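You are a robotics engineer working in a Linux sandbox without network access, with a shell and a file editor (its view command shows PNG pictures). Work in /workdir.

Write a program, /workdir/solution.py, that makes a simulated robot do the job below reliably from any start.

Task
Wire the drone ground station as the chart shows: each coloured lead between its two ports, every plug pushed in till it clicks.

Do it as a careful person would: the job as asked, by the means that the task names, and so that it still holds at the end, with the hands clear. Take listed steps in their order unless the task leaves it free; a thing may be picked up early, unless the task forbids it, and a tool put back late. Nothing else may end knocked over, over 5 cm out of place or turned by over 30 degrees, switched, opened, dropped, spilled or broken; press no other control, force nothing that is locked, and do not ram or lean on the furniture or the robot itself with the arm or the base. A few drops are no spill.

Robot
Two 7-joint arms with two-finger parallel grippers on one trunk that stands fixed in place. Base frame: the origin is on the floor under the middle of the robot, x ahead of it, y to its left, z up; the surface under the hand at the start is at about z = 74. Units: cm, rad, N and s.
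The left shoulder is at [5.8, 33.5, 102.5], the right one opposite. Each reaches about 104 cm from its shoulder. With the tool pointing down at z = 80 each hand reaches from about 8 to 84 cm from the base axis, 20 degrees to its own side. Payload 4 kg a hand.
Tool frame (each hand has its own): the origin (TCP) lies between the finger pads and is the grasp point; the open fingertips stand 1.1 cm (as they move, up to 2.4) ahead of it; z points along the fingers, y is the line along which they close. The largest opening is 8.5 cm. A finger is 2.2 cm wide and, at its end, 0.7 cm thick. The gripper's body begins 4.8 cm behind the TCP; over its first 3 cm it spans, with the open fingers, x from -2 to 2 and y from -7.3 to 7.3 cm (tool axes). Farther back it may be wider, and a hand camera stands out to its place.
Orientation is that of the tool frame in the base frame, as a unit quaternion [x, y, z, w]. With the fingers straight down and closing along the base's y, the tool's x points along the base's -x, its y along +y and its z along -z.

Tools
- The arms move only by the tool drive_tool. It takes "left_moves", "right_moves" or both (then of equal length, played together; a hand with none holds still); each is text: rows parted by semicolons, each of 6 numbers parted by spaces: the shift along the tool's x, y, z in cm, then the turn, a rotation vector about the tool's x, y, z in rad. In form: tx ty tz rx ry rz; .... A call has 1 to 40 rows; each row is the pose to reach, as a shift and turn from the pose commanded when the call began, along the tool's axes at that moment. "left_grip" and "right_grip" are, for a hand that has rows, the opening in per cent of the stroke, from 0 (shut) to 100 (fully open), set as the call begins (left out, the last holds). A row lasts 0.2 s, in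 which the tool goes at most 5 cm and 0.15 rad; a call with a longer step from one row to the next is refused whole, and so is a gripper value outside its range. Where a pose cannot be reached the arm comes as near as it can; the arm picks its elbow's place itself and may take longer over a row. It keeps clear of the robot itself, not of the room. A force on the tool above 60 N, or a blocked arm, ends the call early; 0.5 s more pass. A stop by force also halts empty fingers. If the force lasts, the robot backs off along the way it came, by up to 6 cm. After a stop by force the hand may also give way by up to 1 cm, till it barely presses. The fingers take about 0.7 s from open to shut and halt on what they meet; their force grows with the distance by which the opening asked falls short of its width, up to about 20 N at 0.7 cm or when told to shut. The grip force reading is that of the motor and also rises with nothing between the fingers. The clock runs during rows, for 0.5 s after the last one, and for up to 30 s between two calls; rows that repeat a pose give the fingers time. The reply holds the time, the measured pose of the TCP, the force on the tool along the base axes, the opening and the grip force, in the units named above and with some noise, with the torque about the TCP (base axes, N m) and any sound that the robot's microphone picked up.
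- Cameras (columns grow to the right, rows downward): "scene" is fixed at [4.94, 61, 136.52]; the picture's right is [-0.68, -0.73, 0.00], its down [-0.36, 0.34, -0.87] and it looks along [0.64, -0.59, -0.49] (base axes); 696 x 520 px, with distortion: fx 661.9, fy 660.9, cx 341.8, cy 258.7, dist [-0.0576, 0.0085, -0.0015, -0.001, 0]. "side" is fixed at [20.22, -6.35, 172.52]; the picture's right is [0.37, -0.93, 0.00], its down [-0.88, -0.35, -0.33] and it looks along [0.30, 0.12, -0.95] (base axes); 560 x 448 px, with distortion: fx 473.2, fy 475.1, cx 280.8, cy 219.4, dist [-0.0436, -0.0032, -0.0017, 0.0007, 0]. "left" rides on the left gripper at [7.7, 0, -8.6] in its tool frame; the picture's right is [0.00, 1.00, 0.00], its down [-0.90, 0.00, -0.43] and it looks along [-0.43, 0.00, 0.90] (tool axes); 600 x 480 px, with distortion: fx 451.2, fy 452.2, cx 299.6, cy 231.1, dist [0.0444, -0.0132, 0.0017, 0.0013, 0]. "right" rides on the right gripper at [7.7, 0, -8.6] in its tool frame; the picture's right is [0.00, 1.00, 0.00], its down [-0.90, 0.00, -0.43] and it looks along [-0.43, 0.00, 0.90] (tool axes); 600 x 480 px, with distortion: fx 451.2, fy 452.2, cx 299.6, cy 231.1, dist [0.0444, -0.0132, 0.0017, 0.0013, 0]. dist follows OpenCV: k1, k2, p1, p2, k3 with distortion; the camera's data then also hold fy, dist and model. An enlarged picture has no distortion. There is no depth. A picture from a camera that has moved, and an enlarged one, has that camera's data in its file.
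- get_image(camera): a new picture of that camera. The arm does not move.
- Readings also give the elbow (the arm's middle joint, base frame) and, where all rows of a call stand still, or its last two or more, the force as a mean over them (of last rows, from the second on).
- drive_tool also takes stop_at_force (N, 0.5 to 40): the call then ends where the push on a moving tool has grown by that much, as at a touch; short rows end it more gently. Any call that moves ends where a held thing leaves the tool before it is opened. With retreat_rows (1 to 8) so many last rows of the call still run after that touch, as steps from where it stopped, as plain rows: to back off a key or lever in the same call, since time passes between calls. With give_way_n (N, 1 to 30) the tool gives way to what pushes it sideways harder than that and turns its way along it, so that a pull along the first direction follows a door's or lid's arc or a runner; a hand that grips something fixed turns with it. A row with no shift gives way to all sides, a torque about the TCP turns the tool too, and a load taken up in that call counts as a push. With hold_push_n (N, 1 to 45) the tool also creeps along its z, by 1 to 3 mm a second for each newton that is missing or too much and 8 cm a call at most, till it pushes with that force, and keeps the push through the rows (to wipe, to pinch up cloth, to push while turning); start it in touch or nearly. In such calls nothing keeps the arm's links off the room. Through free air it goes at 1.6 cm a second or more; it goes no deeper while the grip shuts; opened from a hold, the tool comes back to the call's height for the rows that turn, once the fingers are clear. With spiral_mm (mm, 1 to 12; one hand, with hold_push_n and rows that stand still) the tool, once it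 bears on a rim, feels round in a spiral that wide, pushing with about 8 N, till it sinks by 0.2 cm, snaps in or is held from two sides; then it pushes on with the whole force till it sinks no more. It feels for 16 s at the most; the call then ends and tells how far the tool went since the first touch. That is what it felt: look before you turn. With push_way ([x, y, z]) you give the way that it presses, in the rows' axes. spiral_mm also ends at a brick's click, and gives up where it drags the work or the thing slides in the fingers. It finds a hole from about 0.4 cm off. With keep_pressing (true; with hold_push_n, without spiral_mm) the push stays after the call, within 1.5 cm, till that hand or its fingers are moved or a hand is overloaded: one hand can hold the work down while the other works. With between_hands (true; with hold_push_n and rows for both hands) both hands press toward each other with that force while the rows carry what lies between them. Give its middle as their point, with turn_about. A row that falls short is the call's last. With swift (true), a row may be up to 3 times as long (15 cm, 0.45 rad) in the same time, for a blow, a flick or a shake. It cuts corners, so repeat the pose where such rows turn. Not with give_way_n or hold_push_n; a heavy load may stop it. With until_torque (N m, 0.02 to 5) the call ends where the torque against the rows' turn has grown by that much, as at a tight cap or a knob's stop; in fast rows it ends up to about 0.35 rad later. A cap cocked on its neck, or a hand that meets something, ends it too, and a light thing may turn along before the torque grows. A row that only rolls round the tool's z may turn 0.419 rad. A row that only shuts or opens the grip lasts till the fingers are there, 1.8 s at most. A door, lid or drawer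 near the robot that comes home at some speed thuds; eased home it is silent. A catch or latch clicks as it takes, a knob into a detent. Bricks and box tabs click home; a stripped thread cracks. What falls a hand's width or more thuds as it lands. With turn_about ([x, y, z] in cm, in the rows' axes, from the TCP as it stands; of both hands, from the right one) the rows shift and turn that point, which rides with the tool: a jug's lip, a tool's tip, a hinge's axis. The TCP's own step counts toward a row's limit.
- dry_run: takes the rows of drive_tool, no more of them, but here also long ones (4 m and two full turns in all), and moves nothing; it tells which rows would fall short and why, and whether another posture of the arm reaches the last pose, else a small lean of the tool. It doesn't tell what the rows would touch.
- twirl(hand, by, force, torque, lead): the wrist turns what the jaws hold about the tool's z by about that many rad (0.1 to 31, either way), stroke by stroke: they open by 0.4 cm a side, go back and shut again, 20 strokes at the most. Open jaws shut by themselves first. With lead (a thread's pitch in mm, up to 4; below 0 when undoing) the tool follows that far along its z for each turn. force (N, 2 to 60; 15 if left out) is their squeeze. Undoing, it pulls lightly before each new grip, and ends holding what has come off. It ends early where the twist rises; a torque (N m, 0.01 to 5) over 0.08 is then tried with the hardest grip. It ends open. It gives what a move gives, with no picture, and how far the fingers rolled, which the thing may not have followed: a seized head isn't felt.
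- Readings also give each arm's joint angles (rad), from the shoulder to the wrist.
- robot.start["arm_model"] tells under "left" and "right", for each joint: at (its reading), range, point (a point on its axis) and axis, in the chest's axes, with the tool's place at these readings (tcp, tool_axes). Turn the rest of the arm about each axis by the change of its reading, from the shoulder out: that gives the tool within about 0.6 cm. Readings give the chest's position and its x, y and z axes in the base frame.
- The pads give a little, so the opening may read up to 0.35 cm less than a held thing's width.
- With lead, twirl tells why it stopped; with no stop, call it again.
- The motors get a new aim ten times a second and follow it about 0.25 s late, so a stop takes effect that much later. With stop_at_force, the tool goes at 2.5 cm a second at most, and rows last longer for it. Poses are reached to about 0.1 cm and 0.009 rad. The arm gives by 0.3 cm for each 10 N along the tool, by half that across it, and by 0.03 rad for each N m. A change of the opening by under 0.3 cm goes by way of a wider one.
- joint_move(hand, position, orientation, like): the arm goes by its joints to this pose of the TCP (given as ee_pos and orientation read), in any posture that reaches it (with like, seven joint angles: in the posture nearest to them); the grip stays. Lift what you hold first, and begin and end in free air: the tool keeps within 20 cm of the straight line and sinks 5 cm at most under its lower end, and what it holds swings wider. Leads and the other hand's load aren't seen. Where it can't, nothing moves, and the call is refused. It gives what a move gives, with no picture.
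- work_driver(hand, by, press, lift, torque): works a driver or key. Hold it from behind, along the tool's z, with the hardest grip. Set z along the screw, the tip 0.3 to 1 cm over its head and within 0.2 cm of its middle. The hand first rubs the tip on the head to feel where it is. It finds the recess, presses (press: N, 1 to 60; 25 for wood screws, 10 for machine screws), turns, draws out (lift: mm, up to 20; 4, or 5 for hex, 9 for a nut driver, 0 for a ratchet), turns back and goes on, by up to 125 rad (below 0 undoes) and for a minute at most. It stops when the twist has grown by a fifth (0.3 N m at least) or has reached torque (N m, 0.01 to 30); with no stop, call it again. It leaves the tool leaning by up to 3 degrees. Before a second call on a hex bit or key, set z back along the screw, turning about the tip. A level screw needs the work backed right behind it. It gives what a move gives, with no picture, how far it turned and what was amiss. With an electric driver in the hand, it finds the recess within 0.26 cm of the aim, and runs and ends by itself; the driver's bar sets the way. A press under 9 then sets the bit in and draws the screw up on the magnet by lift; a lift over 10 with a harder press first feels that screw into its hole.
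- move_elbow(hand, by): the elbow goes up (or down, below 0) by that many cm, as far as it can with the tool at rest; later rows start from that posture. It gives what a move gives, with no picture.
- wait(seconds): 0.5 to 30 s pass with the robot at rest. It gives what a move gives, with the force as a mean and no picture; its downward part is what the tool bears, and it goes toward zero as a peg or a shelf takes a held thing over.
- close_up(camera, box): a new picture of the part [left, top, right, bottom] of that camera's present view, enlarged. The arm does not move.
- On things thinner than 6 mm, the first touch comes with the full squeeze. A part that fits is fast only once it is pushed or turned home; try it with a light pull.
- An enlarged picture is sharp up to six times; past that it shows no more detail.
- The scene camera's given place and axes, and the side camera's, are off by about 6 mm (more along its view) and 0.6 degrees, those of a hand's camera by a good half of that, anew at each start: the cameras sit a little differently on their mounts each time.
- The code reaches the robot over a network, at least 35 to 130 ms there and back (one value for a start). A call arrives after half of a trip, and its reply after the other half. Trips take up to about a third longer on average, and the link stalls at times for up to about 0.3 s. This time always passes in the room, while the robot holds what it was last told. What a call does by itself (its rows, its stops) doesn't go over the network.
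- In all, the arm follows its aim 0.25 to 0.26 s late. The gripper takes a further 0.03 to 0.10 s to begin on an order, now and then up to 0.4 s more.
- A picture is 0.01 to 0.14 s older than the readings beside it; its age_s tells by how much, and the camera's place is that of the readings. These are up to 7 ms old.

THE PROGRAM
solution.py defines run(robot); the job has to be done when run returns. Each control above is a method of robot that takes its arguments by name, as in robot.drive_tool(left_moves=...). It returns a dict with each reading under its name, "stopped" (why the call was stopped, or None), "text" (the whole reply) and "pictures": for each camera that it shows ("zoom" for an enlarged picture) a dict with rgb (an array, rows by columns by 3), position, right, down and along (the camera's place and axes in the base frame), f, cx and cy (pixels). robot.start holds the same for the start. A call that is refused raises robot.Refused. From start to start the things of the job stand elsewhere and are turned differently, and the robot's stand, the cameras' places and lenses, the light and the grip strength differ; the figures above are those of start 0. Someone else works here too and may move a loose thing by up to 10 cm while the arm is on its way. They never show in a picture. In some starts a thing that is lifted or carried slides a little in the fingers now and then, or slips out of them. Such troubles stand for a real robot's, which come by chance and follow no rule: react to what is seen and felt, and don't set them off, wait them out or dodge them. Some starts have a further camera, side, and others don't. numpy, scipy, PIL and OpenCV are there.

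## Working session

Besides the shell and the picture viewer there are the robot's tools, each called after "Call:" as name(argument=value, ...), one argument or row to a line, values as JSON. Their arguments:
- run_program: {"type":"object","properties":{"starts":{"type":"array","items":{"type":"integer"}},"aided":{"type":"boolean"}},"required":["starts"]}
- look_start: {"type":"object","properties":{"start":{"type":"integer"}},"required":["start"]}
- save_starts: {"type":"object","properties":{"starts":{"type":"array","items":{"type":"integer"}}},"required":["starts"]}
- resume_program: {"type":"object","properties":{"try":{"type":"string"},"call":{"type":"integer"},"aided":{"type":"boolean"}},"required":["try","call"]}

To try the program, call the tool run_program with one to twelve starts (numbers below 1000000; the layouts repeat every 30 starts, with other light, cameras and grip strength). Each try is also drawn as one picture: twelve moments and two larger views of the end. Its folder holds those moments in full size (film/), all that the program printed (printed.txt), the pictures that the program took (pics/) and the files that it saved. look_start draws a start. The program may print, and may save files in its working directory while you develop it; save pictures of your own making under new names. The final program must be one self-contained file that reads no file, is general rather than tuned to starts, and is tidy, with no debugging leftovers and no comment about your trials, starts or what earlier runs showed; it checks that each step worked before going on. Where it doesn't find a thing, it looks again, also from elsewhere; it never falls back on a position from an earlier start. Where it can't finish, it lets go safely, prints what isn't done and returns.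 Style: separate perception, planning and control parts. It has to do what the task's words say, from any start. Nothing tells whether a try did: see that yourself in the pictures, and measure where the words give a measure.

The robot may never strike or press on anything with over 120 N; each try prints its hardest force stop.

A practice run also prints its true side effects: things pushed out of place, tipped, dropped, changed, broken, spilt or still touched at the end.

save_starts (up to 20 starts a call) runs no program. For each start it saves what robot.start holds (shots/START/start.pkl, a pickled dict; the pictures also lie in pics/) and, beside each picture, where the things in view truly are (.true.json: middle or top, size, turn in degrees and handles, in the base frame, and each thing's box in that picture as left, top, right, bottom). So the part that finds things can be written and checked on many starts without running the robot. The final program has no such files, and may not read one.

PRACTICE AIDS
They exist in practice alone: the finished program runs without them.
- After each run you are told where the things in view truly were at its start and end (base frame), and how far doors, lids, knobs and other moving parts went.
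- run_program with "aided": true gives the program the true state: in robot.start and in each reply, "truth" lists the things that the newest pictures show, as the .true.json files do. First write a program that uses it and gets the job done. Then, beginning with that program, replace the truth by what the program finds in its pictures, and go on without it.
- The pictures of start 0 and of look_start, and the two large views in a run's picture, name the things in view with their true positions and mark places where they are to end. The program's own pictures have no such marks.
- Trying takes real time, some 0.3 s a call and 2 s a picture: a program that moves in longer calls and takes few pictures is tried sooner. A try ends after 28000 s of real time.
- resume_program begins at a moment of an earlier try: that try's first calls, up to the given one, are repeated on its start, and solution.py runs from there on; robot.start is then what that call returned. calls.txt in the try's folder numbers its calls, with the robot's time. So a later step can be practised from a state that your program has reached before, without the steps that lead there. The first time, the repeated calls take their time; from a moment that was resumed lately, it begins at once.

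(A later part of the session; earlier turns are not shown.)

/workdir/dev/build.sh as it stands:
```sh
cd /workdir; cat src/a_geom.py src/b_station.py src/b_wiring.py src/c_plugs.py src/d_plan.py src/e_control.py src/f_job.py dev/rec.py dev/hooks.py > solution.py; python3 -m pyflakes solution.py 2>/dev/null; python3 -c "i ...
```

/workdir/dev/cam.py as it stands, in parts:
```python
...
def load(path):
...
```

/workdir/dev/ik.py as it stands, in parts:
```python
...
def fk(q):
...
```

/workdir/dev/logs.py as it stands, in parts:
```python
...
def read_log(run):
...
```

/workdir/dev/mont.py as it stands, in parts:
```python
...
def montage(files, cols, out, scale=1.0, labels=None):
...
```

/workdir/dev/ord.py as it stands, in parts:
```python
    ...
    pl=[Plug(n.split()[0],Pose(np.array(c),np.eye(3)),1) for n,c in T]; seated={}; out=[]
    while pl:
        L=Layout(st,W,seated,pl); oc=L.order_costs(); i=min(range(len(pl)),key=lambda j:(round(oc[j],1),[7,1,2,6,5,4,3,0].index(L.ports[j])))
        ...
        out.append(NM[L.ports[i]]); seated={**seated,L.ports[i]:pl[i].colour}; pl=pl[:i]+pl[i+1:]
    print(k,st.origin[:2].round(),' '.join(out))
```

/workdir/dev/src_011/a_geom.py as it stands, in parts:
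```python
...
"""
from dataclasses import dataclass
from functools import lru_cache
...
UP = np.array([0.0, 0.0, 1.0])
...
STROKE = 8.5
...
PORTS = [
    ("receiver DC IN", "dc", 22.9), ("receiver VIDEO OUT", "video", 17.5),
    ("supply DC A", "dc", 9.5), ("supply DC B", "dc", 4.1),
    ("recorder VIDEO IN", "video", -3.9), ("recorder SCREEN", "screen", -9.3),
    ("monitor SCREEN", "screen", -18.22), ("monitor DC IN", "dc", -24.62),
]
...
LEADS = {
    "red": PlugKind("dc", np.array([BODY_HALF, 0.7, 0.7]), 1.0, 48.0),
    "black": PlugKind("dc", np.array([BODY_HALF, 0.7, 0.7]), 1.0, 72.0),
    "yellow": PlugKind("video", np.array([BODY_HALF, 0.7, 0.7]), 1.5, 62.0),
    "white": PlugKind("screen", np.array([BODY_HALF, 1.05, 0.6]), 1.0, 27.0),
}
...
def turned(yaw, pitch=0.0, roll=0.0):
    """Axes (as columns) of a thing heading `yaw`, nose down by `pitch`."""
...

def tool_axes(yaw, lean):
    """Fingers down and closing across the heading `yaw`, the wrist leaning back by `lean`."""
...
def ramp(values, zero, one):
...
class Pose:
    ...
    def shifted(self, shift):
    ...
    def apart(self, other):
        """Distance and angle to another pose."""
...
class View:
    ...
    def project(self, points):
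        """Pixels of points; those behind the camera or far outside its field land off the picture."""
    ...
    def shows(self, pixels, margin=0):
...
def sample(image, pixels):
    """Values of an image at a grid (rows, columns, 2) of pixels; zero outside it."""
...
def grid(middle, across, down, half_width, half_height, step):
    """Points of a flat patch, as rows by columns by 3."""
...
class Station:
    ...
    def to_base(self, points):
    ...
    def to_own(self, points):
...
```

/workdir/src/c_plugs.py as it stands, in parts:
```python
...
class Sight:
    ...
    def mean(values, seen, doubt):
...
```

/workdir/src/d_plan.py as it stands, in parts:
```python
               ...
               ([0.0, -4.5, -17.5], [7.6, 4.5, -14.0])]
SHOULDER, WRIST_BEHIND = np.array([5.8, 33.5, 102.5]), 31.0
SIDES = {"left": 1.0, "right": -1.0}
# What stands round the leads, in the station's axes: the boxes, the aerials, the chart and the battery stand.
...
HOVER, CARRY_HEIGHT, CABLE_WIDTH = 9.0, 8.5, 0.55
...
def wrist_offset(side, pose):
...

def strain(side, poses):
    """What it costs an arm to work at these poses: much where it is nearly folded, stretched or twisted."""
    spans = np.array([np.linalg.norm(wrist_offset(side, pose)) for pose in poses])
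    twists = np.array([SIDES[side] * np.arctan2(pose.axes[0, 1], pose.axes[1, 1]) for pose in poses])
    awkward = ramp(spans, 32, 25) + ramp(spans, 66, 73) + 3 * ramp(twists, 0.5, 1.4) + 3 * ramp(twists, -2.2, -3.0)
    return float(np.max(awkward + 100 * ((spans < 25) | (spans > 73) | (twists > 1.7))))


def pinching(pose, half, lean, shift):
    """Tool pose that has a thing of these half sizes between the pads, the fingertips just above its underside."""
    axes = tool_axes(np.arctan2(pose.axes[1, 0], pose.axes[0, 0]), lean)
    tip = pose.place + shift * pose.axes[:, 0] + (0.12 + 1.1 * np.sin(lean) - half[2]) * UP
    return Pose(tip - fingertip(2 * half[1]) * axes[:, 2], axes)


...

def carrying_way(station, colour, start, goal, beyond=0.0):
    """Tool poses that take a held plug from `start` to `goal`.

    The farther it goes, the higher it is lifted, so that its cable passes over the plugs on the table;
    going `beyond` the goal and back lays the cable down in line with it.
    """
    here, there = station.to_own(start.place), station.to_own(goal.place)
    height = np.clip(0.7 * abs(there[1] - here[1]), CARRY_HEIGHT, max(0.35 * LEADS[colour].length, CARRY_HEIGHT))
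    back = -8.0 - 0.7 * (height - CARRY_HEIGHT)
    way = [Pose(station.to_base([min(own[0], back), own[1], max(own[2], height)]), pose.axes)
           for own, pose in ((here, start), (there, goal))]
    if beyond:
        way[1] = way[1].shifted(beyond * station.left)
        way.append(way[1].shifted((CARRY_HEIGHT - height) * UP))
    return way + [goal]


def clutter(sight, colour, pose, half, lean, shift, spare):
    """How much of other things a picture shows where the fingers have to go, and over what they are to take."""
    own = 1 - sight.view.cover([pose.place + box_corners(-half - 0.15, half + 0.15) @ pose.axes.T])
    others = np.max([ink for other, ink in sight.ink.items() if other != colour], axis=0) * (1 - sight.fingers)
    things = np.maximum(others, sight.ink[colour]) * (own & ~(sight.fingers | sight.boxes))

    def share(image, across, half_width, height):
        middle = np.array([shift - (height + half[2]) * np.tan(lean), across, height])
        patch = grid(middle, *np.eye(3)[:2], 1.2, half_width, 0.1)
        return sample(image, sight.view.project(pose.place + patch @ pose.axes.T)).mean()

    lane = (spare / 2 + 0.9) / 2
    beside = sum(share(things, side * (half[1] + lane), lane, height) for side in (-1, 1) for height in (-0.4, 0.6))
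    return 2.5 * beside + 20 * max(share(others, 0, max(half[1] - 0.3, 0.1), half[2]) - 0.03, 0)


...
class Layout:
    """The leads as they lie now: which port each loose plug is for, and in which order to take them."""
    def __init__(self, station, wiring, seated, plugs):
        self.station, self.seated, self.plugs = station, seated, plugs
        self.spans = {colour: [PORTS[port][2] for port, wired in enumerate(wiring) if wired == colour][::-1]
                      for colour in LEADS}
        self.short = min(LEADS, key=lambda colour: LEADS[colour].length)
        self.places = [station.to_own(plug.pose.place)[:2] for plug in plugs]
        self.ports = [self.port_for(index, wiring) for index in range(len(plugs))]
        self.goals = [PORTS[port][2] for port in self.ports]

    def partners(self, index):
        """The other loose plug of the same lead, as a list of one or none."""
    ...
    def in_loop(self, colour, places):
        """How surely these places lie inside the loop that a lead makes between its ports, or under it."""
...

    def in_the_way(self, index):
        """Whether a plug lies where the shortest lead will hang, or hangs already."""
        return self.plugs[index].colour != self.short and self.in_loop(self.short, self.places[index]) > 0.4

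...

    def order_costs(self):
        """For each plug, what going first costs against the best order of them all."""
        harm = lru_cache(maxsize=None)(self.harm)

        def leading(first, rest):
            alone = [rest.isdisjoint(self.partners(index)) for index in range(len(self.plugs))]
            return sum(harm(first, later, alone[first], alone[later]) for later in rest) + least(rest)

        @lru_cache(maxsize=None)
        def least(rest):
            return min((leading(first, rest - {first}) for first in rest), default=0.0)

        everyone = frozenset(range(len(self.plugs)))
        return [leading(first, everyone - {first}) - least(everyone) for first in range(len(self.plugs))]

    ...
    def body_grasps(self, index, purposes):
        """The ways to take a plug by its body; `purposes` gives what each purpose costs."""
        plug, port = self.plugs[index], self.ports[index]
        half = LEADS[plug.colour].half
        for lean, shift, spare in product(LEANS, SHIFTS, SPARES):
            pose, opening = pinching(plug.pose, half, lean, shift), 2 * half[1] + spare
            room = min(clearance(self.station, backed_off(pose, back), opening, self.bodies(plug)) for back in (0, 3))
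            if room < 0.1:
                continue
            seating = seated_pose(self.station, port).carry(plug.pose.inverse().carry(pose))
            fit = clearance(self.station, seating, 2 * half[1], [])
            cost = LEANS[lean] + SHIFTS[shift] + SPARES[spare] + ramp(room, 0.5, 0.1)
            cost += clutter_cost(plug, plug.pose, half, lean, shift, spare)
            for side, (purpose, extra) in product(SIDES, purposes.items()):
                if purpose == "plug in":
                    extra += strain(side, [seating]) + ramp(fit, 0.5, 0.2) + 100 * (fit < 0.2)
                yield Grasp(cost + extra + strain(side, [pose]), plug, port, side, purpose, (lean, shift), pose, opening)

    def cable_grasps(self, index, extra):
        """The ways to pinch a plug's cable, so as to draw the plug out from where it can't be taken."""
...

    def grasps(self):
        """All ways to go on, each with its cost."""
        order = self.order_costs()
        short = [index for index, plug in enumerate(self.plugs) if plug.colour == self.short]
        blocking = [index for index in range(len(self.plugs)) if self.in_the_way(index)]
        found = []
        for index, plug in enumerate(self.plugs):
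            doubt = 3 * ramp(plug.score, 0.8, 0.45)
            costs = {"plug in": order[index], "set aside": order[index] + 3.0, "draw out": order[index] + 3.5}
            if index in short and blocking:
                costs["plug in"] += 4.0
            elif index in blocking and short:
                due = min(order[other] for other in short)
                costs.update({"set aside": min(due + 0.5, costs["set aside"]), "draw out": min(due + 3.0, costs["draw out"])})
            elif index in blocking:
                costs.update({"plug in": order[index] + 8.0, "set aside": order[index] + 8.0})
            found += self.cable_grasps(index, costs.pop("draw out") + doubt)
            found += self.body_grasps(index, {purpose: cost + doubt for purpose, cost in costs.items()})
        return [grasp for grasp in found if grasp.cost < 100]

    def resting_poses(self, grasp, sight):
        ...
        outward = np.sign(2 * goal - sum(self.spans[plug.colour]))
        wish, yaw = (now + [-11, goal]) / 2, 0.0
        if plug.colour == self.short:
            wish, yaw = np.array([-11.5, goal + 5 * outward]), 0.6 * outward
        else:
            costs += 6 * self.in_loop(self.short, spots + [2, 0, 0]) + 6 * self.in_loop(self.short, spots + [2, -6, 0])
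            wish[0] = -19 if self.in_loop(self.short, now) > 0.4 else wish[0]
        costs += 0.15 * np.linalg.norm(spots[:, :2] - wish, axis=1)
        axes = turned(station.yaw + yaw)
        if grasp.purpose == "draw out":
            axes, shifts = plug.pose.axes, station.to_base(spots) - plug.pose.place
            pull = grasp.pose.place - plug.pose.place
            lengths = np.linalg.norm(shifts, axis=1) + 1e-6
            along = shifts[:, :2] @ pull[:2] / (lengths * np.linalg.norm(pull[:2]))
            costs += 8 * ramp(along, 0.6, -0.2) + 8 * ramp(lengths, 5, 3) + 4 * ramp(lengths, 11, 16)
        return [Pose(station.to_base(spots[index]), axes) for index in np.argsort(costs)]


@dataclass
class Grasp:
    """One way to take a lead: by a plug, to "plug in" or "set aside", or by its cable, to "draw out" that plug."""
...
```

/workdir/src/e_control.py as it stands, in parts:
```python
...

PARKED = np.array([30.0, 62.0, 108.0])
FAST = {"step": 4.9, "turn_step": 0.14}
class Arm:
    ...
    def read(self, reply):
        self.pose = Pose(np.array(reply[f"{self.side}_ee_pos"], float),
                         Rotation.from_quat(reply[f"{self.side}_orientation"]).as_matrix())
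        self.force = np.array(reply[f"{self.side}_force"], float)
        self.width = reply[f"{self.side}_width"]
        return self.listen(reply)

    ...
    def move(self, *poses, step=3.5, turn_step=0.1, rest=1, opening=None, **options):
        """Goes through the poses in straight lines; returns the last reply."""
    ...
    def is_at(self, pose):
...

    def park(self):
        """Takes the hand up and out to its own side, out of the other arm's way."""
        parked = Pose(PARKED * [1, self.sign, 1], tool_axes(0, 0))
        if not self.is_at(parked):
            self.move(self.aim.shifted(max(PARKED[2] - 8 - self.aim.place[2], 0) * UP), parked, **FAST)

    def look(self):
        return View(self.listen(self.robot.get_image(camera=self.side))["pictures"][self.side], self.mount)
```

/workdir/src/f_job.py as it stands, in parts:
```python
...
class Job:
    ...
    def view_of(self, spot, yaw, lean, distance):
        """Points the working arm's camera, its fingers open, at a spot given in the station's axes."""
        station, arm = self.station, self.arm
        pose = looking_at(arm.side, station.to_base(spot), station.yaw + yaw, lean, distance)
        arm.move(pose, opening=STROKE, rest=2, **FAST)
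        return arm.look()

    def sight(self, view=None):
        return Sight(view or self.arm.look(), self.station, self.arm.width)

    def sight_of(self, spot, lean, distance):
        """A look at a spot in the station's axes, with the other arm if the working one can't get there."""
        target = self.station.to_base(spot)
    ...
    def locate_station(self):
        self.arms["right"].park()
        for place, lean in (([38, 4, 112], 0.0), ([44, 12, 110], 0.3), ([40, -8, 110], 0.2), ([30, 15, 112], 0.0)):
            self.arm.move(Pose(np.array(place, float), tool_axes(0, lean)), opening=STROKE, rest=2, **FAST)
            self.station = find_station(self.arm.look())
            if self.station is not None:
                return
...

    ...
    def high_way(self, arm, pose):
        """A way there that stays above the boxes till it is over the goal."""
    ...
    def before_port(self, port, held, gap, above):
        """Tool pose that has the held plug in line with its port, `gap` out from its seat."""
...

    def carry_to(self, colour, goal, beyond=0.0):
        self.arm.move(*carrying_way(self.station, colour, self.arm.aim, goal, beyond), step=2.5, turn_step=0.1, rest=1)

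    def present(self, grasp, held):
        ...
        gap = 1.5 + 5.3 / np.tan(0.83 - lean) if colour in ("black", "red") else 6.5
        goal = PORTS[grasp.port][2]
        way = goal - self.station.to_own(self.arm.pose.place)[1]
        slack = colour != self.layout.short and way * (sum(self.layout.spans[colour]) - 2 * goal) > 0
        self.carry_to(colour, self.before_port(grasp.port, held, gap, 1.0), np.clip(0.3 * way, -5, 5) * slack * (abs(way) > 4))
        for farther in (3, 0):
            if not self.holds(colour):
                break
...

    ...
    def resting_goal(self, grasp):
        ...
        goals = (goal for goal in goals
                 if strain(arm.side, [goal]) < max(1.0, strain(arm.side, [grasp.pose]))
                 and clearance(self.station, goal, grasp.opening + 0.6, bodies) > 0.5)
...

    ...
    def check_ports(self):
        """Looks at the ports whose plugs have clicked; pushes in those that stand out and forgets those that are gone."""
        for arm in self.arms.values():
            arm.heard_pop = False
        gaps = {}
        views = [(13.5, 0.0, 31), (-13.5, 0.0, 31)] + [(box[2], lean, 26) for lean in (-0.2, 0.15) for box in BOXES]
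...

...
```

```bash
cd /workdir && cat > /tmp/ikf.py <<'E'
SHOULDER, UPPER_ARM, FOREARM, WRIST_BEHIND = np.array([5.8, 33.5, 102.5]), 42.1, 31.4, 31.0
JOINT_LIMITS = np.array([3.05, 2.2, 3.05, 2.53, 3.05, 2.04, 3.05])
SWIVELS = np.arange(0.25, 1.5, 0.15)

def postures(side, pose):
    """Joint angles that reach a pose, one row for each swivel of the elbow from upright to outward.

    The right arm is the mirror image of the left one, with the same readings.
    """
    mirror = np.array([1, SIDES[side], 1])
    reach = wrist_offset(side, pose) * mirror
    span = np.clip(np.linalg.norm(reach), 12, UPPER_ARM + FOREARM - 0.01)
    toward = reach / np.linalg.norm(reach)
    outward = np.cross(UP, toward) / np.hypot(*toward[:2])
    bulge = np.outer(np.cos(SWIVELS), np.cross(toward, outward)) + np.outer(np.sin(SWIVELS), outward)
    spread = np.arccos((UPPER_ARM ** 2 + span ** 2 - FOREARM ** 2) / (2 * UPPER_ARM * span))
    bend = np.arccos((span ** 2 - UPPER_ARM ** 2 - FOREARM ** 2) / (2 * UPPER_ARM * FOREARM))
    upper, hinge = np.cos(spread) * toward + np.sin(spread) * bulge, np.cross(bulge, toward)
    shoulder = Rotation.from_matrix(np.stack([np.cross(hinge, upper), hinge, upper], -1))
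    hand = Rotation.from_matrix(mirror[:, None] * pose.axes * mirror * [-1, -1, 1])
    wrist = (shoulder * Rotation.from_euler("Y", bend)).inv() * hand
    return np.c_[shoulder.as_euler("ZYZ") * [-1, 1, 1], np.full(len(SWIVELS), bend), wrist.as_euler("ZYZ")]
E
cat > dev/ik2.py <<'E'
exec(open('dev/ik.py').read().split("if __name__")[0]); exec(open('/tmp/ikf.py').read())
np.set_printoptions(linewidth=200,precision=2,suppress=True)
s=pickle.load(open('shots/5/start.pkl','rb'))
for side in SIDES:
    P=Pose(np.array(s[side+'_ee_pos']),Rotation.from_quat(s[side+'_orientation']).as_matrix()); print(s[side+'_joint angles']); print(postures(side,P)[:3])
def m(p,yaw,lean):
    q=postures('left',Pose(np.array(p,float),tool_axes(yaw,lean))); g=(JOINT_LIMITS-np.abs(q)); g[:,6]=np.where(q[:,6]<-1.5,g[:,6]-0.0,g[:,6])
    k=g.min(1).argmax(); return f"{g.min(1)[k]:5.2f}@{SWIVELS[k]:.2f}j{g[k].argmin()+1}:{q[k,6]:4.1f}"
for x in (32,45,65):
  for lean in (0.2,0.45):
    print('x',x,'lean',lean)
    for y in (38,25,10,-10,-30): print('  y',y,' '.join(m([x,y,77],yaw,lean) for yaw in (-1.6,-1.2,-0.8,-0.4,0,0.8,1.6,2.4)))
E
python3 dev/ik2.py
```

```text
[-0.77, 0.682, -1.29, 1.45, 0.654, 1.491, 2.634]
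[[-0.42  0.41 -0.54  1.47  0.21  1.32  3.  ]
 [-0.58  0.46 -0.81  1.47  0.34  1.35  2.89]
 [-0.69  0.53 -1.03  1.47  0.45  1.4   2.78]]
[-0.087, 0.546, -0.764, 1.295, 0.374, 1.44, 2.491]
[[ 0.08  0.48 -0.46  1.3   0.21  1.41  2.61]
 [-0.05  0.52 -0.71  1.3   0.34  1.44  2.51]
 [-0.15  0.58 -0.93  1.3   0.46  1.48  2.41]]
x 32 lean 0.2
  y 38  0.14@0.25j4:-1.4  0.07@0.25j4:-1.9 -0.01@0.25j4: 2.6 -0.07@0.25j4: 1.4 -0.11@0.25j4: 0.9 -0.06@0.25j4: 0.5  0.08@0.25j4: 0.3  0.22@0.25j4:-0.0
  y 25  0.08@0.25j4:-2.0  0.01@0.25j4: 2.4 -0.05@0.25j4: 1.4 -0.08@0.25j4: 1.0 -0.07@0.25j4: 0.7  0.05@0.25j4: 0.4  0.20@0.25j4: 0.1  0.30@0.25j4:-0.2
  y 10  0.24@0.25j4:-2.6  0.19@0.25j4: 2.5  0.16@0.25j4: 1.7  0.17@0.25j4: 1.3  0.22@0.25j4: 1.0  0.37@0.25j4: 0.6  0.51@0.25j4: 0.2  0.56@0.25j4:-0.3
  y -10  0.36@1.45j7: 2.7  0.68@0.70j4: 2.4  0.68@0.25j4: 2.3  0.72@0.25j4: 1.8  0.79@0.25j4: 1.4  0.97@0.25j4: 0.8  0.98@0.25j6: 0.2  0.99@0.25j6:-0.4
  y -30  0.24@0.25j7:-2.8  0.54@1.45j7: 2.5  0.88@0.85j7: 2.2  1.01@0.25j7: 2.0  0.91@0.25j6: 1.7  0.55@0.25j6: 1.0  0.23@0.25j6: 0.3  0.24@0.25j6:-0.4
x 32 lean 0.45
  y 38  0.25@0.25j4:-0.7  0.10@0.25j4:-0.5 -0.07@0.25j4: 0.5 -0.24@0.25j4: 0.8 -0.38@0.25j4: 0.4 -0.22@0.25j4:-0.2  0.12@0.25j4:-0.0  0.39@0.25j4:-0.0
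  y 25  0.09@0.25j4:-0.5 -0.08@0.25j4: 0.6 -0.25@0.25j4: 0.7 -0.35@0.25j4: 0.3 -0.30@0.25j4:-0.1  0.02@0.25j4:-0.0  0.33@0.25j4: 0.0  0.51@0.25j4:-0.1
  y 10  0.13@0.25j4:-0.1 -0.01@0.25j4: 0.6 -0.08@0.25j4: 0.5 -0.04@0.25j4: 0.3  0.08@0.25j4: 0.3  0.41@0.25j4: 0.3  0.70@0.25j4: 0.1  0.81@0.25j4:-0.2
  y -10  0.51@0.25j4:-1.6  0.43@0.25j4: 1.2  0.43@0.25j4: 1.1  0.53@0.25j4: 1.0  0.69@0.25j4: 0.9  0.89@0.25j6: 0.6  0.61@0.25j6: 0.2  0.60@0.25j6:-0.3
  y -30  0.43@0.25j7:-2.6  0.85@1.00j7: 2.2  1.12@0.40j4: 1.9  1.17@0.25j2: 1.6  0.95@0.25j6: 1.4  0.22@0.25j6: 1.0  0.03@0.25j6: 0.3  0.04@0.25j6:-0.4
x 45 lean 0.2
  y 38  0.54@0.25j4:-1.4  0.46@0.25j4:-1.8  0.38@0.25j4:-2.4  0.33@0.40j4: 2.7  0.30@0.25j4: 2.2  0.35@0.25j4: 1.3  0.50@0.25j4: 0.8  0.64@0.25j4: 0.3
  y 25  0.50@0.25j4:-1.7  0.42@0.25j4:-2.3  0.36@0.70j4: 2.6  0.32@0.25j4: 2.4  0.32@0.25j4: 1.8  0.42@0.25j4: 1.1  0.58@0.25j4: 0.6  0.71@0.25j4: 0.1
  y 10  0.62@0.25j4:-2.1  0.37@1.45j7: 2.7  0.51@0.55j4: 2.4  0.50@0.25j4: 2.2  0.53@0.25j4: 1.7  0.68@0.25j4: 1.0  0.84@0.25j4: 0.5  0.94@0.25j4:-0.1
  y -10  0.62@0.25j7:-2.4  0.42@1.45j7: 2.6  0.86@1.15j6: 2.2  0.99@0.40j4: 2.1  1.05@0.25j4: 1.8  1.02@0.25j6: 1.1  0.81@0.25j6: 0.4  0.75@0.25j6:-0.2
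  y -30  0.49@0.25j7:-2.6  0.13@1.45j7: 2.9  0.57@1.45j7: 2.5  0.82@0.55j7: 2.2  0.72@0.25j6: 1.9  0.36@0.25j6: 1.3  0.25@0.25j6: 0.5  0.23@0.25j6:-0.3
x 45 lean 0.45
  y 38  0.63@0.25j4:-0.9  0.45@0.25j4:-1.0  0.28@0.25j4:-0.7  0.14@0.25j4: 0.5  0.06@0.25j4: 0.6  0.19@0.25j4: 0.5  0.53@0.25j4: 0.4  0.84@0.25j4: 0.2
  y 25  0.50@0.25j4:-1.1  0.33@0.25j4:-0.9  0.18@0.25j4: 0.4  0.09@0.25j4: 0.6  0.09@0.25j4: 0.5  0.34@0.25j4: 0.5  0.69@0.25j4: 0.4  0.87@0.25j6: 0.1
  y 10  0.54@0.25j4:-1.3  0.38@0.25j4:-0.8  0.27@0.25j4: 0.8  0.26@0.25j4: 0.8  0.34@0.25j4: 0.8  0.67@0.25j4: 0.7  0.87@0.25j6: 0.4  0.71@0.25j6:-0.1
  y -10  0.85@0.25j4:-1.9  0.64@1.00j7: 2.4  0.68@0.25j4: 1.8  0.74@0.25j4: 1.4  0.88@0.25j4: 1.2  0.85@0.25j6: 0.9  0.41@0.25j6: 0.4  0.21@0.25j6:-0.1
  y -30  0.69@0.25j7:-2.4  0.42@1.30j7: 2.6  0.93@0.85j7: 2.1  1.09@0.25j2: 1.9  0.93@0.25j6: 1.6  0.28@0.25j6: 1.2  0.06@0.25j6: 0.5  0.02@0.25j6:-0.3
x 65 lean 0.2
  y 38  1.06@0.25j6:-1.4  1.19@0.25j4:-1.8  0.76@0.25j7:-2.3  0.27@1.45j7: 2.8  0.73@1.30j7: 2.3  1.07@0.25j4: 1.9  1.04@0.25j6: 1.2  0.81@0.25j6: 0.5
  y 25  1.13@0.25j6:-1.6  0.98@0.25j7:-2.1  0.49@0.25j7:-2.6  0.52@1.45j7: 2.5  0.92@1.00j7: 2.1  1.13@0.25j4: 1.7  0.95@0.25j6: 1.0  0.75@0.25j6: 0.4
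  y 10  1.11@0.25j6:-1.9  0.72@0.25j7:-2.3  0.22@1.45j7: 2.8  0.68@1.30j7: 2.4  0.98@0.85j6: 2.0  1.05@0.25j6: 1.6  0.77@0.25j6: 0.9  0.57@0.25j6: 0.2
  y -10  0.84@0.25j6:-2.1  0.46@0.25j7:-2.6  0.20@1.45j7: 2.8  0.63@1.30j7: 2.4  0.87@0.55j6: 2.2  0.53@0.25j6: 1.6  0.29@0.25j6: 0.9  0.23@0.25j6: 0.1
  y -30  0.56@0.25j6:-2.3  0.32@0.25j7:-2.7 -0.05@1.45j7: 3.1  0.38@1.45j7: 2.7  0.56@0.25j6: 2.3  0.41@0.25j6: 1.5  0.28@0.25j6: 0.7  0.24@0.25j6:-0.1
x 65 lean 0.45
  y 38  0.95@0.40j6:-1.3  1.15@0.25j4:-1.4  0.93@0.25j4:-1.8  0.61@0.25j7:-2.4  0.71@0.25j4: 2.1  0.87@0.25j4: 1.3  0.90@0.25j6: 0.9  0.43@0.25j6: 0.5
  y 25  1.12@0.40j6:-1.4  1.04@0.25j4:-1.6  0.86@0.25j4:-2.1  0.75@0.70j4: 2.3  0.73@0.25j4: 1.8  0.98@0.25j4: 1.2  0.76@0.25j6: 0.9  0.29@0.25j6: 0.4
  y 10  1.16@0.25j2:-1.5  1.08@0.25j4:-1.9  0.43@0.25j7:-2.6  0.87@0.55j4: 2.1  0.92@0.25j4: 1.7  1.05@0.25j6: 1.2  0.48@0.25j6: 0.8  0.03@0.25j6: 0.3
  y -10  1.02@0.25j2:-1.9  0.67@0.25j7:-2.4  0.49@1.30j7: 2.6  0.99@0.85j7: 2.1  1.11@0.25j2: 1.9  0.53@0.25j6: 1.4  0.14@0.25j6: 0.8  0.01@0.25j6: 0.1
  y -30  0.67@0.25j2:-2.2  0.39@0.25j7:-2.7  0.01@1.45j7: 3.0  0.46@1.30j7: 2.6  0.67@0.25j2: 2.1  0.37@0.25j6: 1.4  0.10@0.25j6: 0.7  0.01@0.25j6:-0.1
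```

```bash
cd /workdir && tail -16 runs/012_start8/trace.txt | sed 's/\[[0-9]*\] //; s/F \[[^]]*\] w [0-9.]* //; s/hand out of reach, approached as far as the arm can//' | grep drive | cut -c1-220; python3 - <<'E'
exec(open('dev/lib.py').read())
L=read_log('/workdir/runs/012_start8'); ims=[q['pic']['rgb'][...,::-1] for q in L if 'read_wiring' in q['by']]
montage(ims,3,'dev/m.png',0.6,[str(i) for i in range(len(ims))])
E
```

```text
19 29.4 drive r {'right_grip': 100.0} [48.8, -4.02, 93.68] j [3.1, -1.1, 1.6, 1.5, 1.2, 1.6, 1.6] ['right : row 1 (row 1: joint 1 at its end (1 is at the shoulder); short by 2.0 cm and 0.122 rad)']
21 31.3 drive r {'right_grip': 100.0} [48.88, -3.95, 93.84] j [3.1, -1.0, 1.6, 1.5, 1.1, 1.6, 1.6] ['right : row 1 (row 1: joint 1 at its end (1 is at the shoulder); short by 4.0 cm and 0.07 rad)']
23 32.2 drive r {'right_grip': 100.0} [48.89, -3.94, 93.87] j [3.1, -1.0, 1.6, 1.5, 1.1, 1.6, 1.6] ['right : row 1 (row 1: joint 1 at its end (1 is at the shoulder); short by 4.9 cm and 0.087 rad)']
25 33.1 drive r {'right_grip': 100.0} [48.87, -3.86, 94.18] j [3.1, -1.0, 1.7, 1.5, 1.1, 1.5, 1.6] ['right : row 1 (row 1: joint 1 at its end (1 is at the shoulder); short by 4.3 cm and 0.105 rad)']
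27 34.0 drive r {'right_grip': 100.0} [49.02, -3.8, 94.47] j [3.1, -1.0, 1.7, 1.5, 1.1, 1.5, 1.6] ['right : row 1 (row 1: joint 1 at its end (1 is at the shoulder); short by 4.3 cm and 0.052 rad)']
29 35.0 drive r {'right_grip': 100.0} [48.95, -3.69, 94.43] j [3.1, -1.0, 1.6, 1.5, 1.1, 1.6, 1.6] ['right : row 1 (row 1: joint 1 at its end (1 is at the shoulder); short by 4.4 cm and 0.087 rad)']
31 35.9 drive r {'right_grip': 100.0} [48.85, -3.55, 94.7] j [3.1, -1.0, 1.6, 1.5, 1.2, 1.6, 1.6] ['right : row 1 (row 1: joint 1 at its end (1 is at the shoulder); short by 4.2 cm and 0.122 rad)']
33 39.8 drive r {} [30.29, -62.07, 108.05] j [1.5, -1.0, 1.0, 1.6, 1.0, 2.0, 2.9] []
```

View /workdir/dev/m.png

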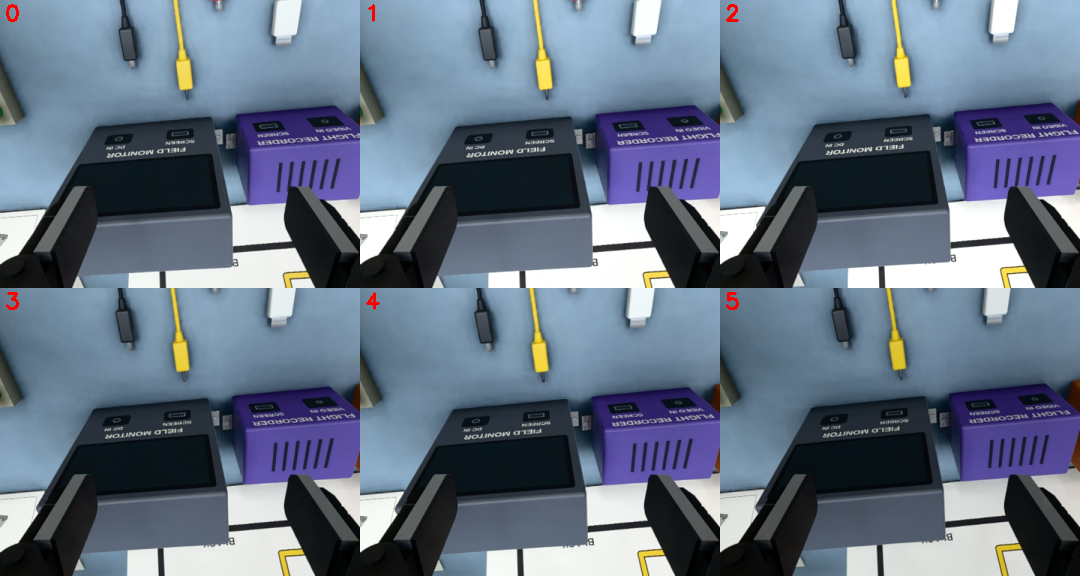

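```bash
cd /workdir && cp -r src dev/src_012 && python3 - <<'E'
p='src/d_plan.py'; s=open(p).read()
def rep(a,b,cnt=1):
    global s
    assert s.count(a)>=1,a
    s=s.replace(a,b)
rep("""SHOULDER, WRIST_BEHIND = np.array([5.8, 33.5, 102.5]), 31.0
""","""SHOULDER, UPPER_ARM, FOREARM, WRIST_BEHIND = np.array([5.8, 33.5, 102.5]), 42.1, 31.4, 31.0
JOINT_LIMITS = np.array([3.05, 2.2, 3.05, 2.53, 3.05, 2.04, 3.05])
SWIVELS = np.arange(0.3, 1.4, 0.15)
""")
ik=open('/tmp/ikf.py').read(); ik=ik[ik.index('def postures'):]
a=s.index('def strain('); b=s.index('def pinching(')
s=s[:a]+ik+'''

def strain(side, pose):
    """What it costs an arm to work at a pose: much where a joint comes near its end."""
    angles = postures(side, pose)
    angles[:, 6] += 2 * np.pi * (angles[:, 6] < -1.0)
    play = (JOINT_LIMITS - np.abs(angles)).min(axis=1).max()
    return 1.5 * ramp(play, 0.35, 0.05) + ramp(np.linalg.norm(wrist_offset(side, pose)), 66, 73) + 100 * (play < 0.03)


'''+s[b:]
a=s.index('def carrying_way('); b=s.index('def clutter(')
s=s[:a]+'''def carrying_way(station, colour, start, goal):
    """Tool poses that take a held plug from `start` to `goal`.

    The farther it goes, the higher it is lifted, so that its cable passes over the plugs on the table.
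    """
    here, there = station.to_own(start.place), station.to_own(goal.place)
    height = np.clip(0.7 * abs(there[1] - here[1]), CARRY_HEIGHT, max(0.35 * LEADS[colour].length, CARRY_HEIGHT))
    back = -8.0 - 0.7 * (height - CARRY_HEIGHT)
    return [Pose(station.to_base([min(own[0], back), own[1], max(own[2], height)]), pose.axes)
            for own, pose in ((here, start), (there, goal))] + [goal]


'''+s[b:]
rep("""        self.short = min(LEADS, key=lambda colour: LEADS[colour].length)
""","""        self.tight = [colour for colour, (right, left) in self.spans.items() if left - right < 15]
        self.short = min(LEADS, key=lambda colour: LEADS[colour].length)
""")
a=s.index('    def in_the_way('); b=s.index('    def order_costs(')
s=s[:a]+'''    def blocks(self, index, colour):
        """Whether a plug lies where this lead will hang in a tight loop, or hangs already."""
        return (colour in self.tight and self.plugs[index].colour not in (colour, self.short)
                and self.in_loop(colour, self.places[index]) > 0.4)

    def harm(self, first, later, first_alone, later_alone):
        """The trouble that plugging in one makes for another; a plug is alone once its lead's other end is in."""
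        colour, start, goal = self.plugs[first].colour, self.places[first][1], self.goals[first]
        other, here, there = self.plugs[later].colour, self.places[later], self.goals[later]
        length = LEADS[colour].length
        if colour == other:
            room = np.sign(goal - there) * (goal - here[1])
            return 150 / length * (ramp(room, 9, -3) + ramp(room, -2, -8))
        if self.blocks(later, colour):
            return 2.0 if colour == self.short and first_alone else 1.0 * (colour != self.short)
        if colour == self.short:
            return 0.0
        back = np.arange(2.0, 19.0)
        leg = np.c_[-back, goal + np.clip(start - goal, -16, 16) * (0.2 if first_alone else 0.42) * ramp(back, 4, 13)]
        covered = 4.0 * np.max(np.exp(-(np.linalg.norm(leg - here, axis=1) / 2.4) ** 2))
        ends = [later] + self.partners(later)
        if not later_alone and abs(self.goals[ends[-1]] - here[1]) > LEADS[other].length - 10:
            covered *= 0.2
        for partner in [] if first_alone else self.partners(first):
            far = self.places[partner][1]
            covered += 3.0 * ramp(abs(goal - far), length - 18, length - 10) * ((here[1] - goal) * (here[1] - far) < 0)
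        passed = [(self.places[end][1] - start) * (self.places[end][1] - goal) < 0 for end in ends]
        hooked = 1.5 * (any(passed) and (goal - here[1]) * (goal - there) < 0)
        fenced = first_alone * self.in_loop(colour, here) * (0.3 + 1.5 * ramp(here[0], -13, -17))
        return covered + 0.3 * passed[0] + hooked + fenced + 0.15 * (length > LEADS[other].length)

'''+s[b:]
rep("""            for side, (purpose, extra) in product(SIDES, purposes.items()):
                if purpose == "plug in":
                    extra += strain(side, [seating]) + ramp(fit, 0.5, 0.2) + 100 * (fit < 0.2)
                yield Grasp(cost + extra + strain(side, [pose]), plug, port, side, purpose, (lean, shift), pose, opening)
""","""            for side in SIDES:
                if (side, lean) not in strains:
                    strains[side, lean] = strain(side, pose), strain(side, seating)
                taking, plugging = strains[side, lean]
                plugging += ramp(fit, 0.5, 0.2) + 100 * (fit < 0.2)
                for purpose, extra in purposes.items():
                    total = cost + extra + taking + plugging * (purpose == "plug in")
                    yield Grasp(total, plug, port, side, purpose, (lean, shift), pose, opening)
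""")
rep("""        half = LEADS[plug.colour].half
        for lean, shift, spare in product""","""        half, strains = LEADS[plug.colour].half, {}
        for lean, shift, spare in product""")
rep("strain(side, [pose])","strain(side, pose)")
a=s.index('    def grasps(self)'); b=s.index('        axes = turned(station.yaw + yaw)')
s=s[:a]+'''    def purposes(self, index, order):
        """What it costs to plug in, set aside or draw out a plug now, given what each costs to go first."""
        costs = {"plug in": order[index], "set aside": order[index] + 3.0, "draw out": order[index] + 3.5}
        if any(self.blocks(other, self.plugs[index].colour) for other in range(len(self.plugs))):
            costs["plug in"] += 4.0
        for colour in (colour for colour in self.tight if self.blocks(index, colour)):
            due = [cost for plug, cost in zip(self.plugs, order) if plug.colour == colour]
            if due:
                costs["set aside"] = min(min(due) + 0.5, costs["set aside"])
                costs["draw out"] = min(min(due) + 3.0, costs["draw out"])
            else:
                costs["plug in"] += 8.0 if colour == self.short else 1.0
                costs["set aside"] += 8.0 if colour == self.short else 1.0
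        return {purpose: cost + 3 * ramp(self.plugs[index].score, 0.8, 0.45) for purpose, cost in costs.items()}

    def grasps(self):
        """All ways to go on, each with its cost."""
        order, found = self.order_costs(), []
        for index in range(len(self.plugs)):
            costs = self.purposes(index, order)
            found += self.cable_grasps(index, costs.pop("draw out"))
            found += self.body_grasps(index, costs)
        return [grasp for grasp in found if grasp.cost < 100]

    def resting_poses(self, grasp, sight):
        """Poses in which to leave the plug on the table, clear of other things; the best first."""
        plug, station = grasp.plug, self.station
        now, goal = station.to_own(plug.pose.place)[:2], PORTS[grasp.port][2]
        spots = grid(np.array([-14.0, 0, LEADS[plug.colour].half[2]]), *np.eye(3)[:2], 8, 28, 1.0).reshape(-1, 3)
        patch = grid(np.array([-0.3, 0, 0]), *np.eye(3)[:2], 2.5, 2.75, 0.25).reshape(-1, 3)
        pixels = sight.view.project(station.to_base(spots[:, None] + patch))
        things = np.max([ink for other, ink in sight.ink.items() if other != plug.colour], axis=0)
        shown = sight.view.shows(pixels) & (sample(sight.fingers | sight.off_table, pixels) == 0)
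        costs = 25 * np.where(shown, sample(things, pixels), 0.03).mean(axis=1)
        for port, (_, _, along) in enumerate(PORTS):
            weight = 5 if port in self.seated else 0 if port == grasp.port else 1
            costs += weight * ramp(np.abs(spots[:, 1] - along), 4.5, 2.5) * ramp(spots[:, 0], -14, -9)
        outward = np.sign(2 * goal - sum(self.spans[plug.colour]))
        wish, yaw = (now + [-11, goal]) / 2, 0.0
        if plug.colour == self.short:
            wish, yaw = np.array([-11.5, goal + 5 * outward]), 0.6 * outward
        else:
            costs += 6 * self.in_loop(self.short, spots + [2, 0, 0]) + 6 * self.in_loop(self.short, spots + [2, -6, 0])
            wish[0] = -19 if self.in_loop(self.short, now) > 0.4 else wish[0]
            for colour in set(self.tight) - {self.short, plug.colour}:
                costs += 6 * self.in_loop(colour, spots) + 2 * self.in_loop(colour, spots - [0, 1, 0])
                wish = np.array([max(now[0], -10), now[1] + 4]) if self.in_loop(colour, now) > 0.4 else wish
        costs += 0.15 * np.linalg.norm(spots[:, :2] - wish, axis=1)
'''+s[b:]
rep("""            costs += 8 * ramp(along, 0.6, -0.2) + 8 * ramp(lengths, 5, 3) + 4 * ramp(lengths, 11, 16)
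""","""            costs += 8 * ramp(along, 0.6, -0.2) + 8 * ramp(lengths, 5, 3) + 4 * ramp(lengths, 11, 16)
            held = station.to_own(station.to_base(spots) + pull)
            costs += 30 * (ramp(held[:, 1], 24, 28) + ramp(spots[:, 1], 20, 26) + ramp(held[:, 0], -26, -30))
""")
open(p,'w').write(s)

p='src/e_control.py'; s=open(p).read()
rep("PARKED = np.array([30.0, 62.0, 108.0])","PARKED = np.array([32.0, 58.0, 108.0])")
rep("""        self.width = reply""","""        self.joints = np.array(reply[f"{self.side}_joint angles"], float)
        self.width = reply""")
a=s.index('    def park(self)'); b=s.index('    def look(self)')
s=s[:a]+'''    def settle(self):
        """Swings the elbow outward, where the wrist has most play, if it has drifted. The hand must be high up."""
        usual = postures(self.side, self.pose)[len(SWIVELS) // 2]
        if np.abs(self.joints - usual).max() > 0.7:
            with suppress(self.robot.Refused):
                self.read(self.robot.joint_move(hand=self.side, position=self.pose.place.tolist(), like=usual.tolist(),
                                                orientation=Rotation.from_matrix(self.pose.axes).as_quat().tolist()))
            self.aim = self.pose

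    def park(self):
        """Takes the hand up and out to its own side, out of the other arm's way."""
        parked = Pose(PARKED * [1, self.sign, 1], tool_axes(0, 0))
        for _ in range(2):
            if not self.is_at(parked):
                self.move(self.aim.shifted(max(PARKED[2] - 4 - self.aim.place[2], 0) * UP), parked, **FAST)
                self.settle()

'''+s[b:]
open(p,'w').write(s)

p='src/a_geom.py'; s=open(p).read()
rep("from dataclasses","from contextlib import suppress\nfrom dataclasses")
open(p,'w').write(s)

p='src/f_job.py'; s=open(p).read()
rep("""        arm.move(pose, opening=STROKE, rest=2, **FAST)
        return arm.look()
""","""        arm.move(pose, opening=STROKE, rest=2, **FAST)
        if arm.pose.apart(pose)[0] > 4:
            arm.park()
            arm.move(*self.high_way(arm, pose), rest=2, **FAST)
        elif pose.place[2] > station.table_z + 28:
            arm.settle()
        return arm.look()
""")
rep("""        self.arms["right"].park()
        for place""","""        for arm in self.arms.values():
            arm.park()
        for place""")
rep("""    def carry_to(self, colour, goal, beyond=0.0):
        self.arm.move(*carrying_way(self.station, colour, self.arm.aim, goal, beyond)""","""    def carry_to(self, colour, goal):
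        self.arm.move(*carrying_way(self.station, colour, self.arm.aim, goal)""")
a=s.index("        goal = PORTS[grasp.port][2]\n        way ="); b=s.index("        for farther in (3, 0):")
s=s[:a]+"        self.carry_to(colour, self.before_port(grasp.port, held, gap, 1.0))\n"+s[b:]
rep("strain(arm.side, [goal]) < max(1.0, strain(arm.side, [grasp.pose]))","strain(arm.side, goal) < max(1.2, strain(arm.side, grasp.pose))")
open(p,'w').write(s)
E
cat > /tmp/e.py <<'E'
s=open('dev/ord.py').read()
a=s.index("    while pl:"); b=s.index("    print(k,st.origin")
s=s[:a]+'''    while pl and len(out)<14:
        L=Layout(st,W,seated,pl); oc=L.order_costs()
        c,i,pu=min((c,j,pu) for j in range(len(pl)) for pu,c in L.purposes(j,oc).items())
        if pu!='plug in':
            out.append('('+NM[L.ports[i]]+')'); pl[i].pose=Pose(st.to_base([-19,(L.places[i][1]+L.goals[i])/2,0.7] if L.blocks(i,'white') else [-9,28,0.7]),np.eye(3)); continue
        if L.ports[i]==6:
            for j in L.partners(i): pl[j].pose=Pose(st.to_base([-11.4,-3.3,0.6]),np.eye(3))
        out.append(NM[L.ports[i]]); seated={**seated,L.ports[i]:pl[i].colour}; pl=pl[:i]+pl[i+1:]
'''+s[b:]
open('dev/ord.py','w').write(s)
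E
python3 /tmp/e.py; python3 dev/ord.py | cut -d']' -f2 | sort | uniq -c | sort -rn
```

```text
      9  yL (yR) (rR) wR wL bR (bL) rL rR yR bL
      5  yL (yR) (rR) wR wL (bL) rL rR yR bL bR
      3  bR yL (yR) (rR) wR wL (bL) rL rR yR bL
      2  yL (yR) (rR) wR wL bL rL rR yR bR
      2  yL (rR) wR wL (bL) rL rR yR bL bR
      2  (yR) (rR) wR wL bL yL rL rR yR bR
      1 9 incomplete 0
      1 21 incomplete 0
      1 18 incomplete 0
      1  yL bR (yR) (rR) wR wL (bL) rL rR yR bL
      1  bR (rR) wR wL (bL) rL yL rR yR bL
      1  (yR) wR wL yL yR bL bR rL rR
      1  (rR) wR wL (bL) rL yL rR yR bL bR
```

```bash
cd /workdir && sed -i 's/return 2.0 if colour == self.short and first_alone else 1.0 \* (colour != self.short)/return 4.5 * first_alone if colour == self.short else 1.0/' src/d_plan.py && python3 dev/ord.py | cut -d']' -f2 | sort | uniq -c | sort -rn;  python3 dev/t9.py 012_start10:24 012_start5:24 012_start6:24 | grep -v "draw out"
```

```text
      9  yL (bL) rR rL bR (yR) wR wL yR bL
      5  (bL) yL rR rL bR (yR) wR wL yR bL
      3  yL (yR) (bL) rR wR wL rL yR bL bR
      3  yL (bR) (yR) (bL) rR wR wL rL yR bL bR
      1 9 incomplete 0
      1 21 incomplete 0
      1 18 incomplete 0
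      1  yL bR (bL) rR rL (yR) wR wL yR bL
      1  yL (yR) (rR) wR wL bL rL rR yR bR
      1  yL (rR) wR wL (bL) rL rR yR bL bR
      1  yL (bL) rR wR wL rL yR bL bR
      1  (yR) wR wL yL yR bL bR rL rR
      1  (bL) rR wR wL rL yR yL bL bR
      1  (bL) rR wR wL rL bR yL yR bL
012_start10 24 t 4.0 1383
    black [-9.3 19.1] 3 left set aside (0.2, -0.55) 0.82 rest [-8. 28.]
    black [-13.9 -23.6] 7 right plug in (0.45, -0.15) 0.91 rest 
    red [-10.4 -11.4] 2 left set aside (0.2, -0.15) 0.92 rest [-16.   8.]
    yellow [ -6.  -17.4] 4 right set aside (0.2, -0.15) 0.94 rest [-22. -14.]
012_start5 24 t 3.8 1403
    black [-15.4  14.1] 3 right set aside (0.2, -0.15) 0.5 rest [-8. 28.]
    yellow [-6.5 17.1] 1 left set aside (0.2, -0.15) 0.5 rest [-6. 28.]
    black [-15.9 -28.9] 7 left plug in (0.45, -0.15) 1.24 rest 
    yellow [-6.5 17.1] 1 left plug in (0.2, -0.15) 1.54 rest 
012_start6 24 t 4.0 1541
    yellow [-8.6 15.1] 1 left plug in (0.2, -0.15) 0.23 rest 
    red [-10.5 -13.9] 2 left set aside (0.2, -0.15) 0.9 rest [-19.  -2.]
    yellow [-10.3 -17.9] 4 left set aside (0.2, -0.15) 0.94 rest [-18.  -9.]
    black [-5.8 20.1] 3 left set aside (0.2, -0.15) 1.03 rest [-6. 28.]
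```

```bash
cd /workdir && sed -i 's/return 4.5 \* first_alone if colour == self.short else 1.0/return 2.2 if colour == self.short else 1.0/; s/0.15 \* (length > LEADS/0.3 * (length > LEADS/' src/d_plan.py && python3 dev/ord.py | cut -d']' -f2 | sort | uniq -c | sort -rn;  python3 dev/t9.py 012_start10:24 012_start5:24 012_start6:24 | grep -v "draw out"
```

```text
     10  yL (bL) rR (yR) wR wL rL yR bL bR
      3  yL bR (bL) rR (yR) wR wL rL yR bL
      3  yL (bL) rR yR wR wL rL bL bR
      2  yL (bL) rR wR wL rL yR bL bR
      2  (yR) yL (bL) rR wR wL rL yR bL bR
      2  (bL) yL rR (yR) wR wL rL yR bL bR
      1 9 incomplete 0
      1 21 incomplete 0
      1 18 incomplete 0
      1  yR wR wL yL bL bR rL rR
      1  yL (bL) rR rL yR wR wL bL bR
      1  yL (bL) rR rL yR bR wR wL bL
      1  (bL) rR wR wL rL yR yL bL bR
      1  (bL) rR wR wL rL bR yL yR bL
012_start10 24 t 3.8 1383
    black [-9.3 19.1] 3 left set aside (0.2, -0.55) 0.82 rest [-8. 28.]
    black [-13.9 -23.6] 7 right plug in (0.45, -0.15) 1.51 rest 
    red [-10.4 -11.4] 2 left set aside (0.2, -0.15) 1.83 rest [-16.   8.]
    yellow [ -6.  -17.4] 4 right set aside (0.2, -0.15) 1.84 rest [-22. -14.]
012_start5 24 t 3.7 1403
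    yellow [-6.5 17.1] 1 left plug in (0.2, -0.15) 0.42 rest 
    black [-15.4  14.1] 3 right set aside (0.2, -0.15) 0.5 rest [-8. 28.]
    yellow [-6.5 17.1] 1 left set aside (0.2, -0.15) 0.5 rest [-6. 28.]
    yellow [-10.3 -15.7] 4 left set aside (0.2, -0.15) 1.46 rest [-21. -10.]
012_start6 24 t 4.0 1541
    yellow [-8.6 15.1] 1 left plug in (0.2, -0.15) 0.08 rest 
    black [-5.8 20.1] 3 left set aside (0.2, -0.15) 0.92 rest [-6. 28.]
    yellow [-8.6 15.1] 1 left set aside (0.2, -0.15) 0.92 rest [-7. 28.]
    red [-10.5 -13.9] 2 left set aside (0.2, -0.15) 0.94 rest [-19.  -2.]
```

```bash
cd /workdir && python3 - <<'E'
p='src/d_plan.py'; s=open(p).read()
a=s.index("        covered = 4.0 * np.max("); b=s.index("        for partner in [] if first_alone")
s=s[:a]+'''        ends = [later] + self.partners(later)
        tether = np.clip(here[1] - self.goals[ends[-1]], 12 - LEADS[other].length, LEADS[other].length - 12)
        if not later_alone and abs(self.goals[ends[-1]] + tether - here[1]) > 2:
            here = np.array([-11.5, self.goals[ends[-1]] + tether])
        covered = 4.0 * np.max(np.exp(-(np.linalg.norm(leg - here, axis=1) / 2.8) ** 2))
'''+s[b:]
s=s.replace("min(min(due) + 0.5, costs","min(min(due) + 0.8, costs")
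open(p,'w').write(s)
E
python3 dev/ord.py | cut -d']' -f2 | sort | uniq -c | sort -rn; sh dev/build.sh
```

```text
     14  yL (bL) rR rL (yR) wR wL yR bL bR
      4  yL bR (bL) rR rL (yR) wR wL yR bL
      3  (bL) yL rR rL (yR) wR wL yR bL bR
      2  yL (bL) rR wR wL rL yR bL bR
      1 9 incomplete 0
      1 21 incomplete 0
      1 18 incomplete 0
      1  yR wR wL yL bR bL rL rR
      1  yL (bL) rR rL yR wR wL bL bR
      1  (bL) rR wR wL rL yR yL bL bR
      1  (bL) rR wR wL rL bR yL yR bL
```

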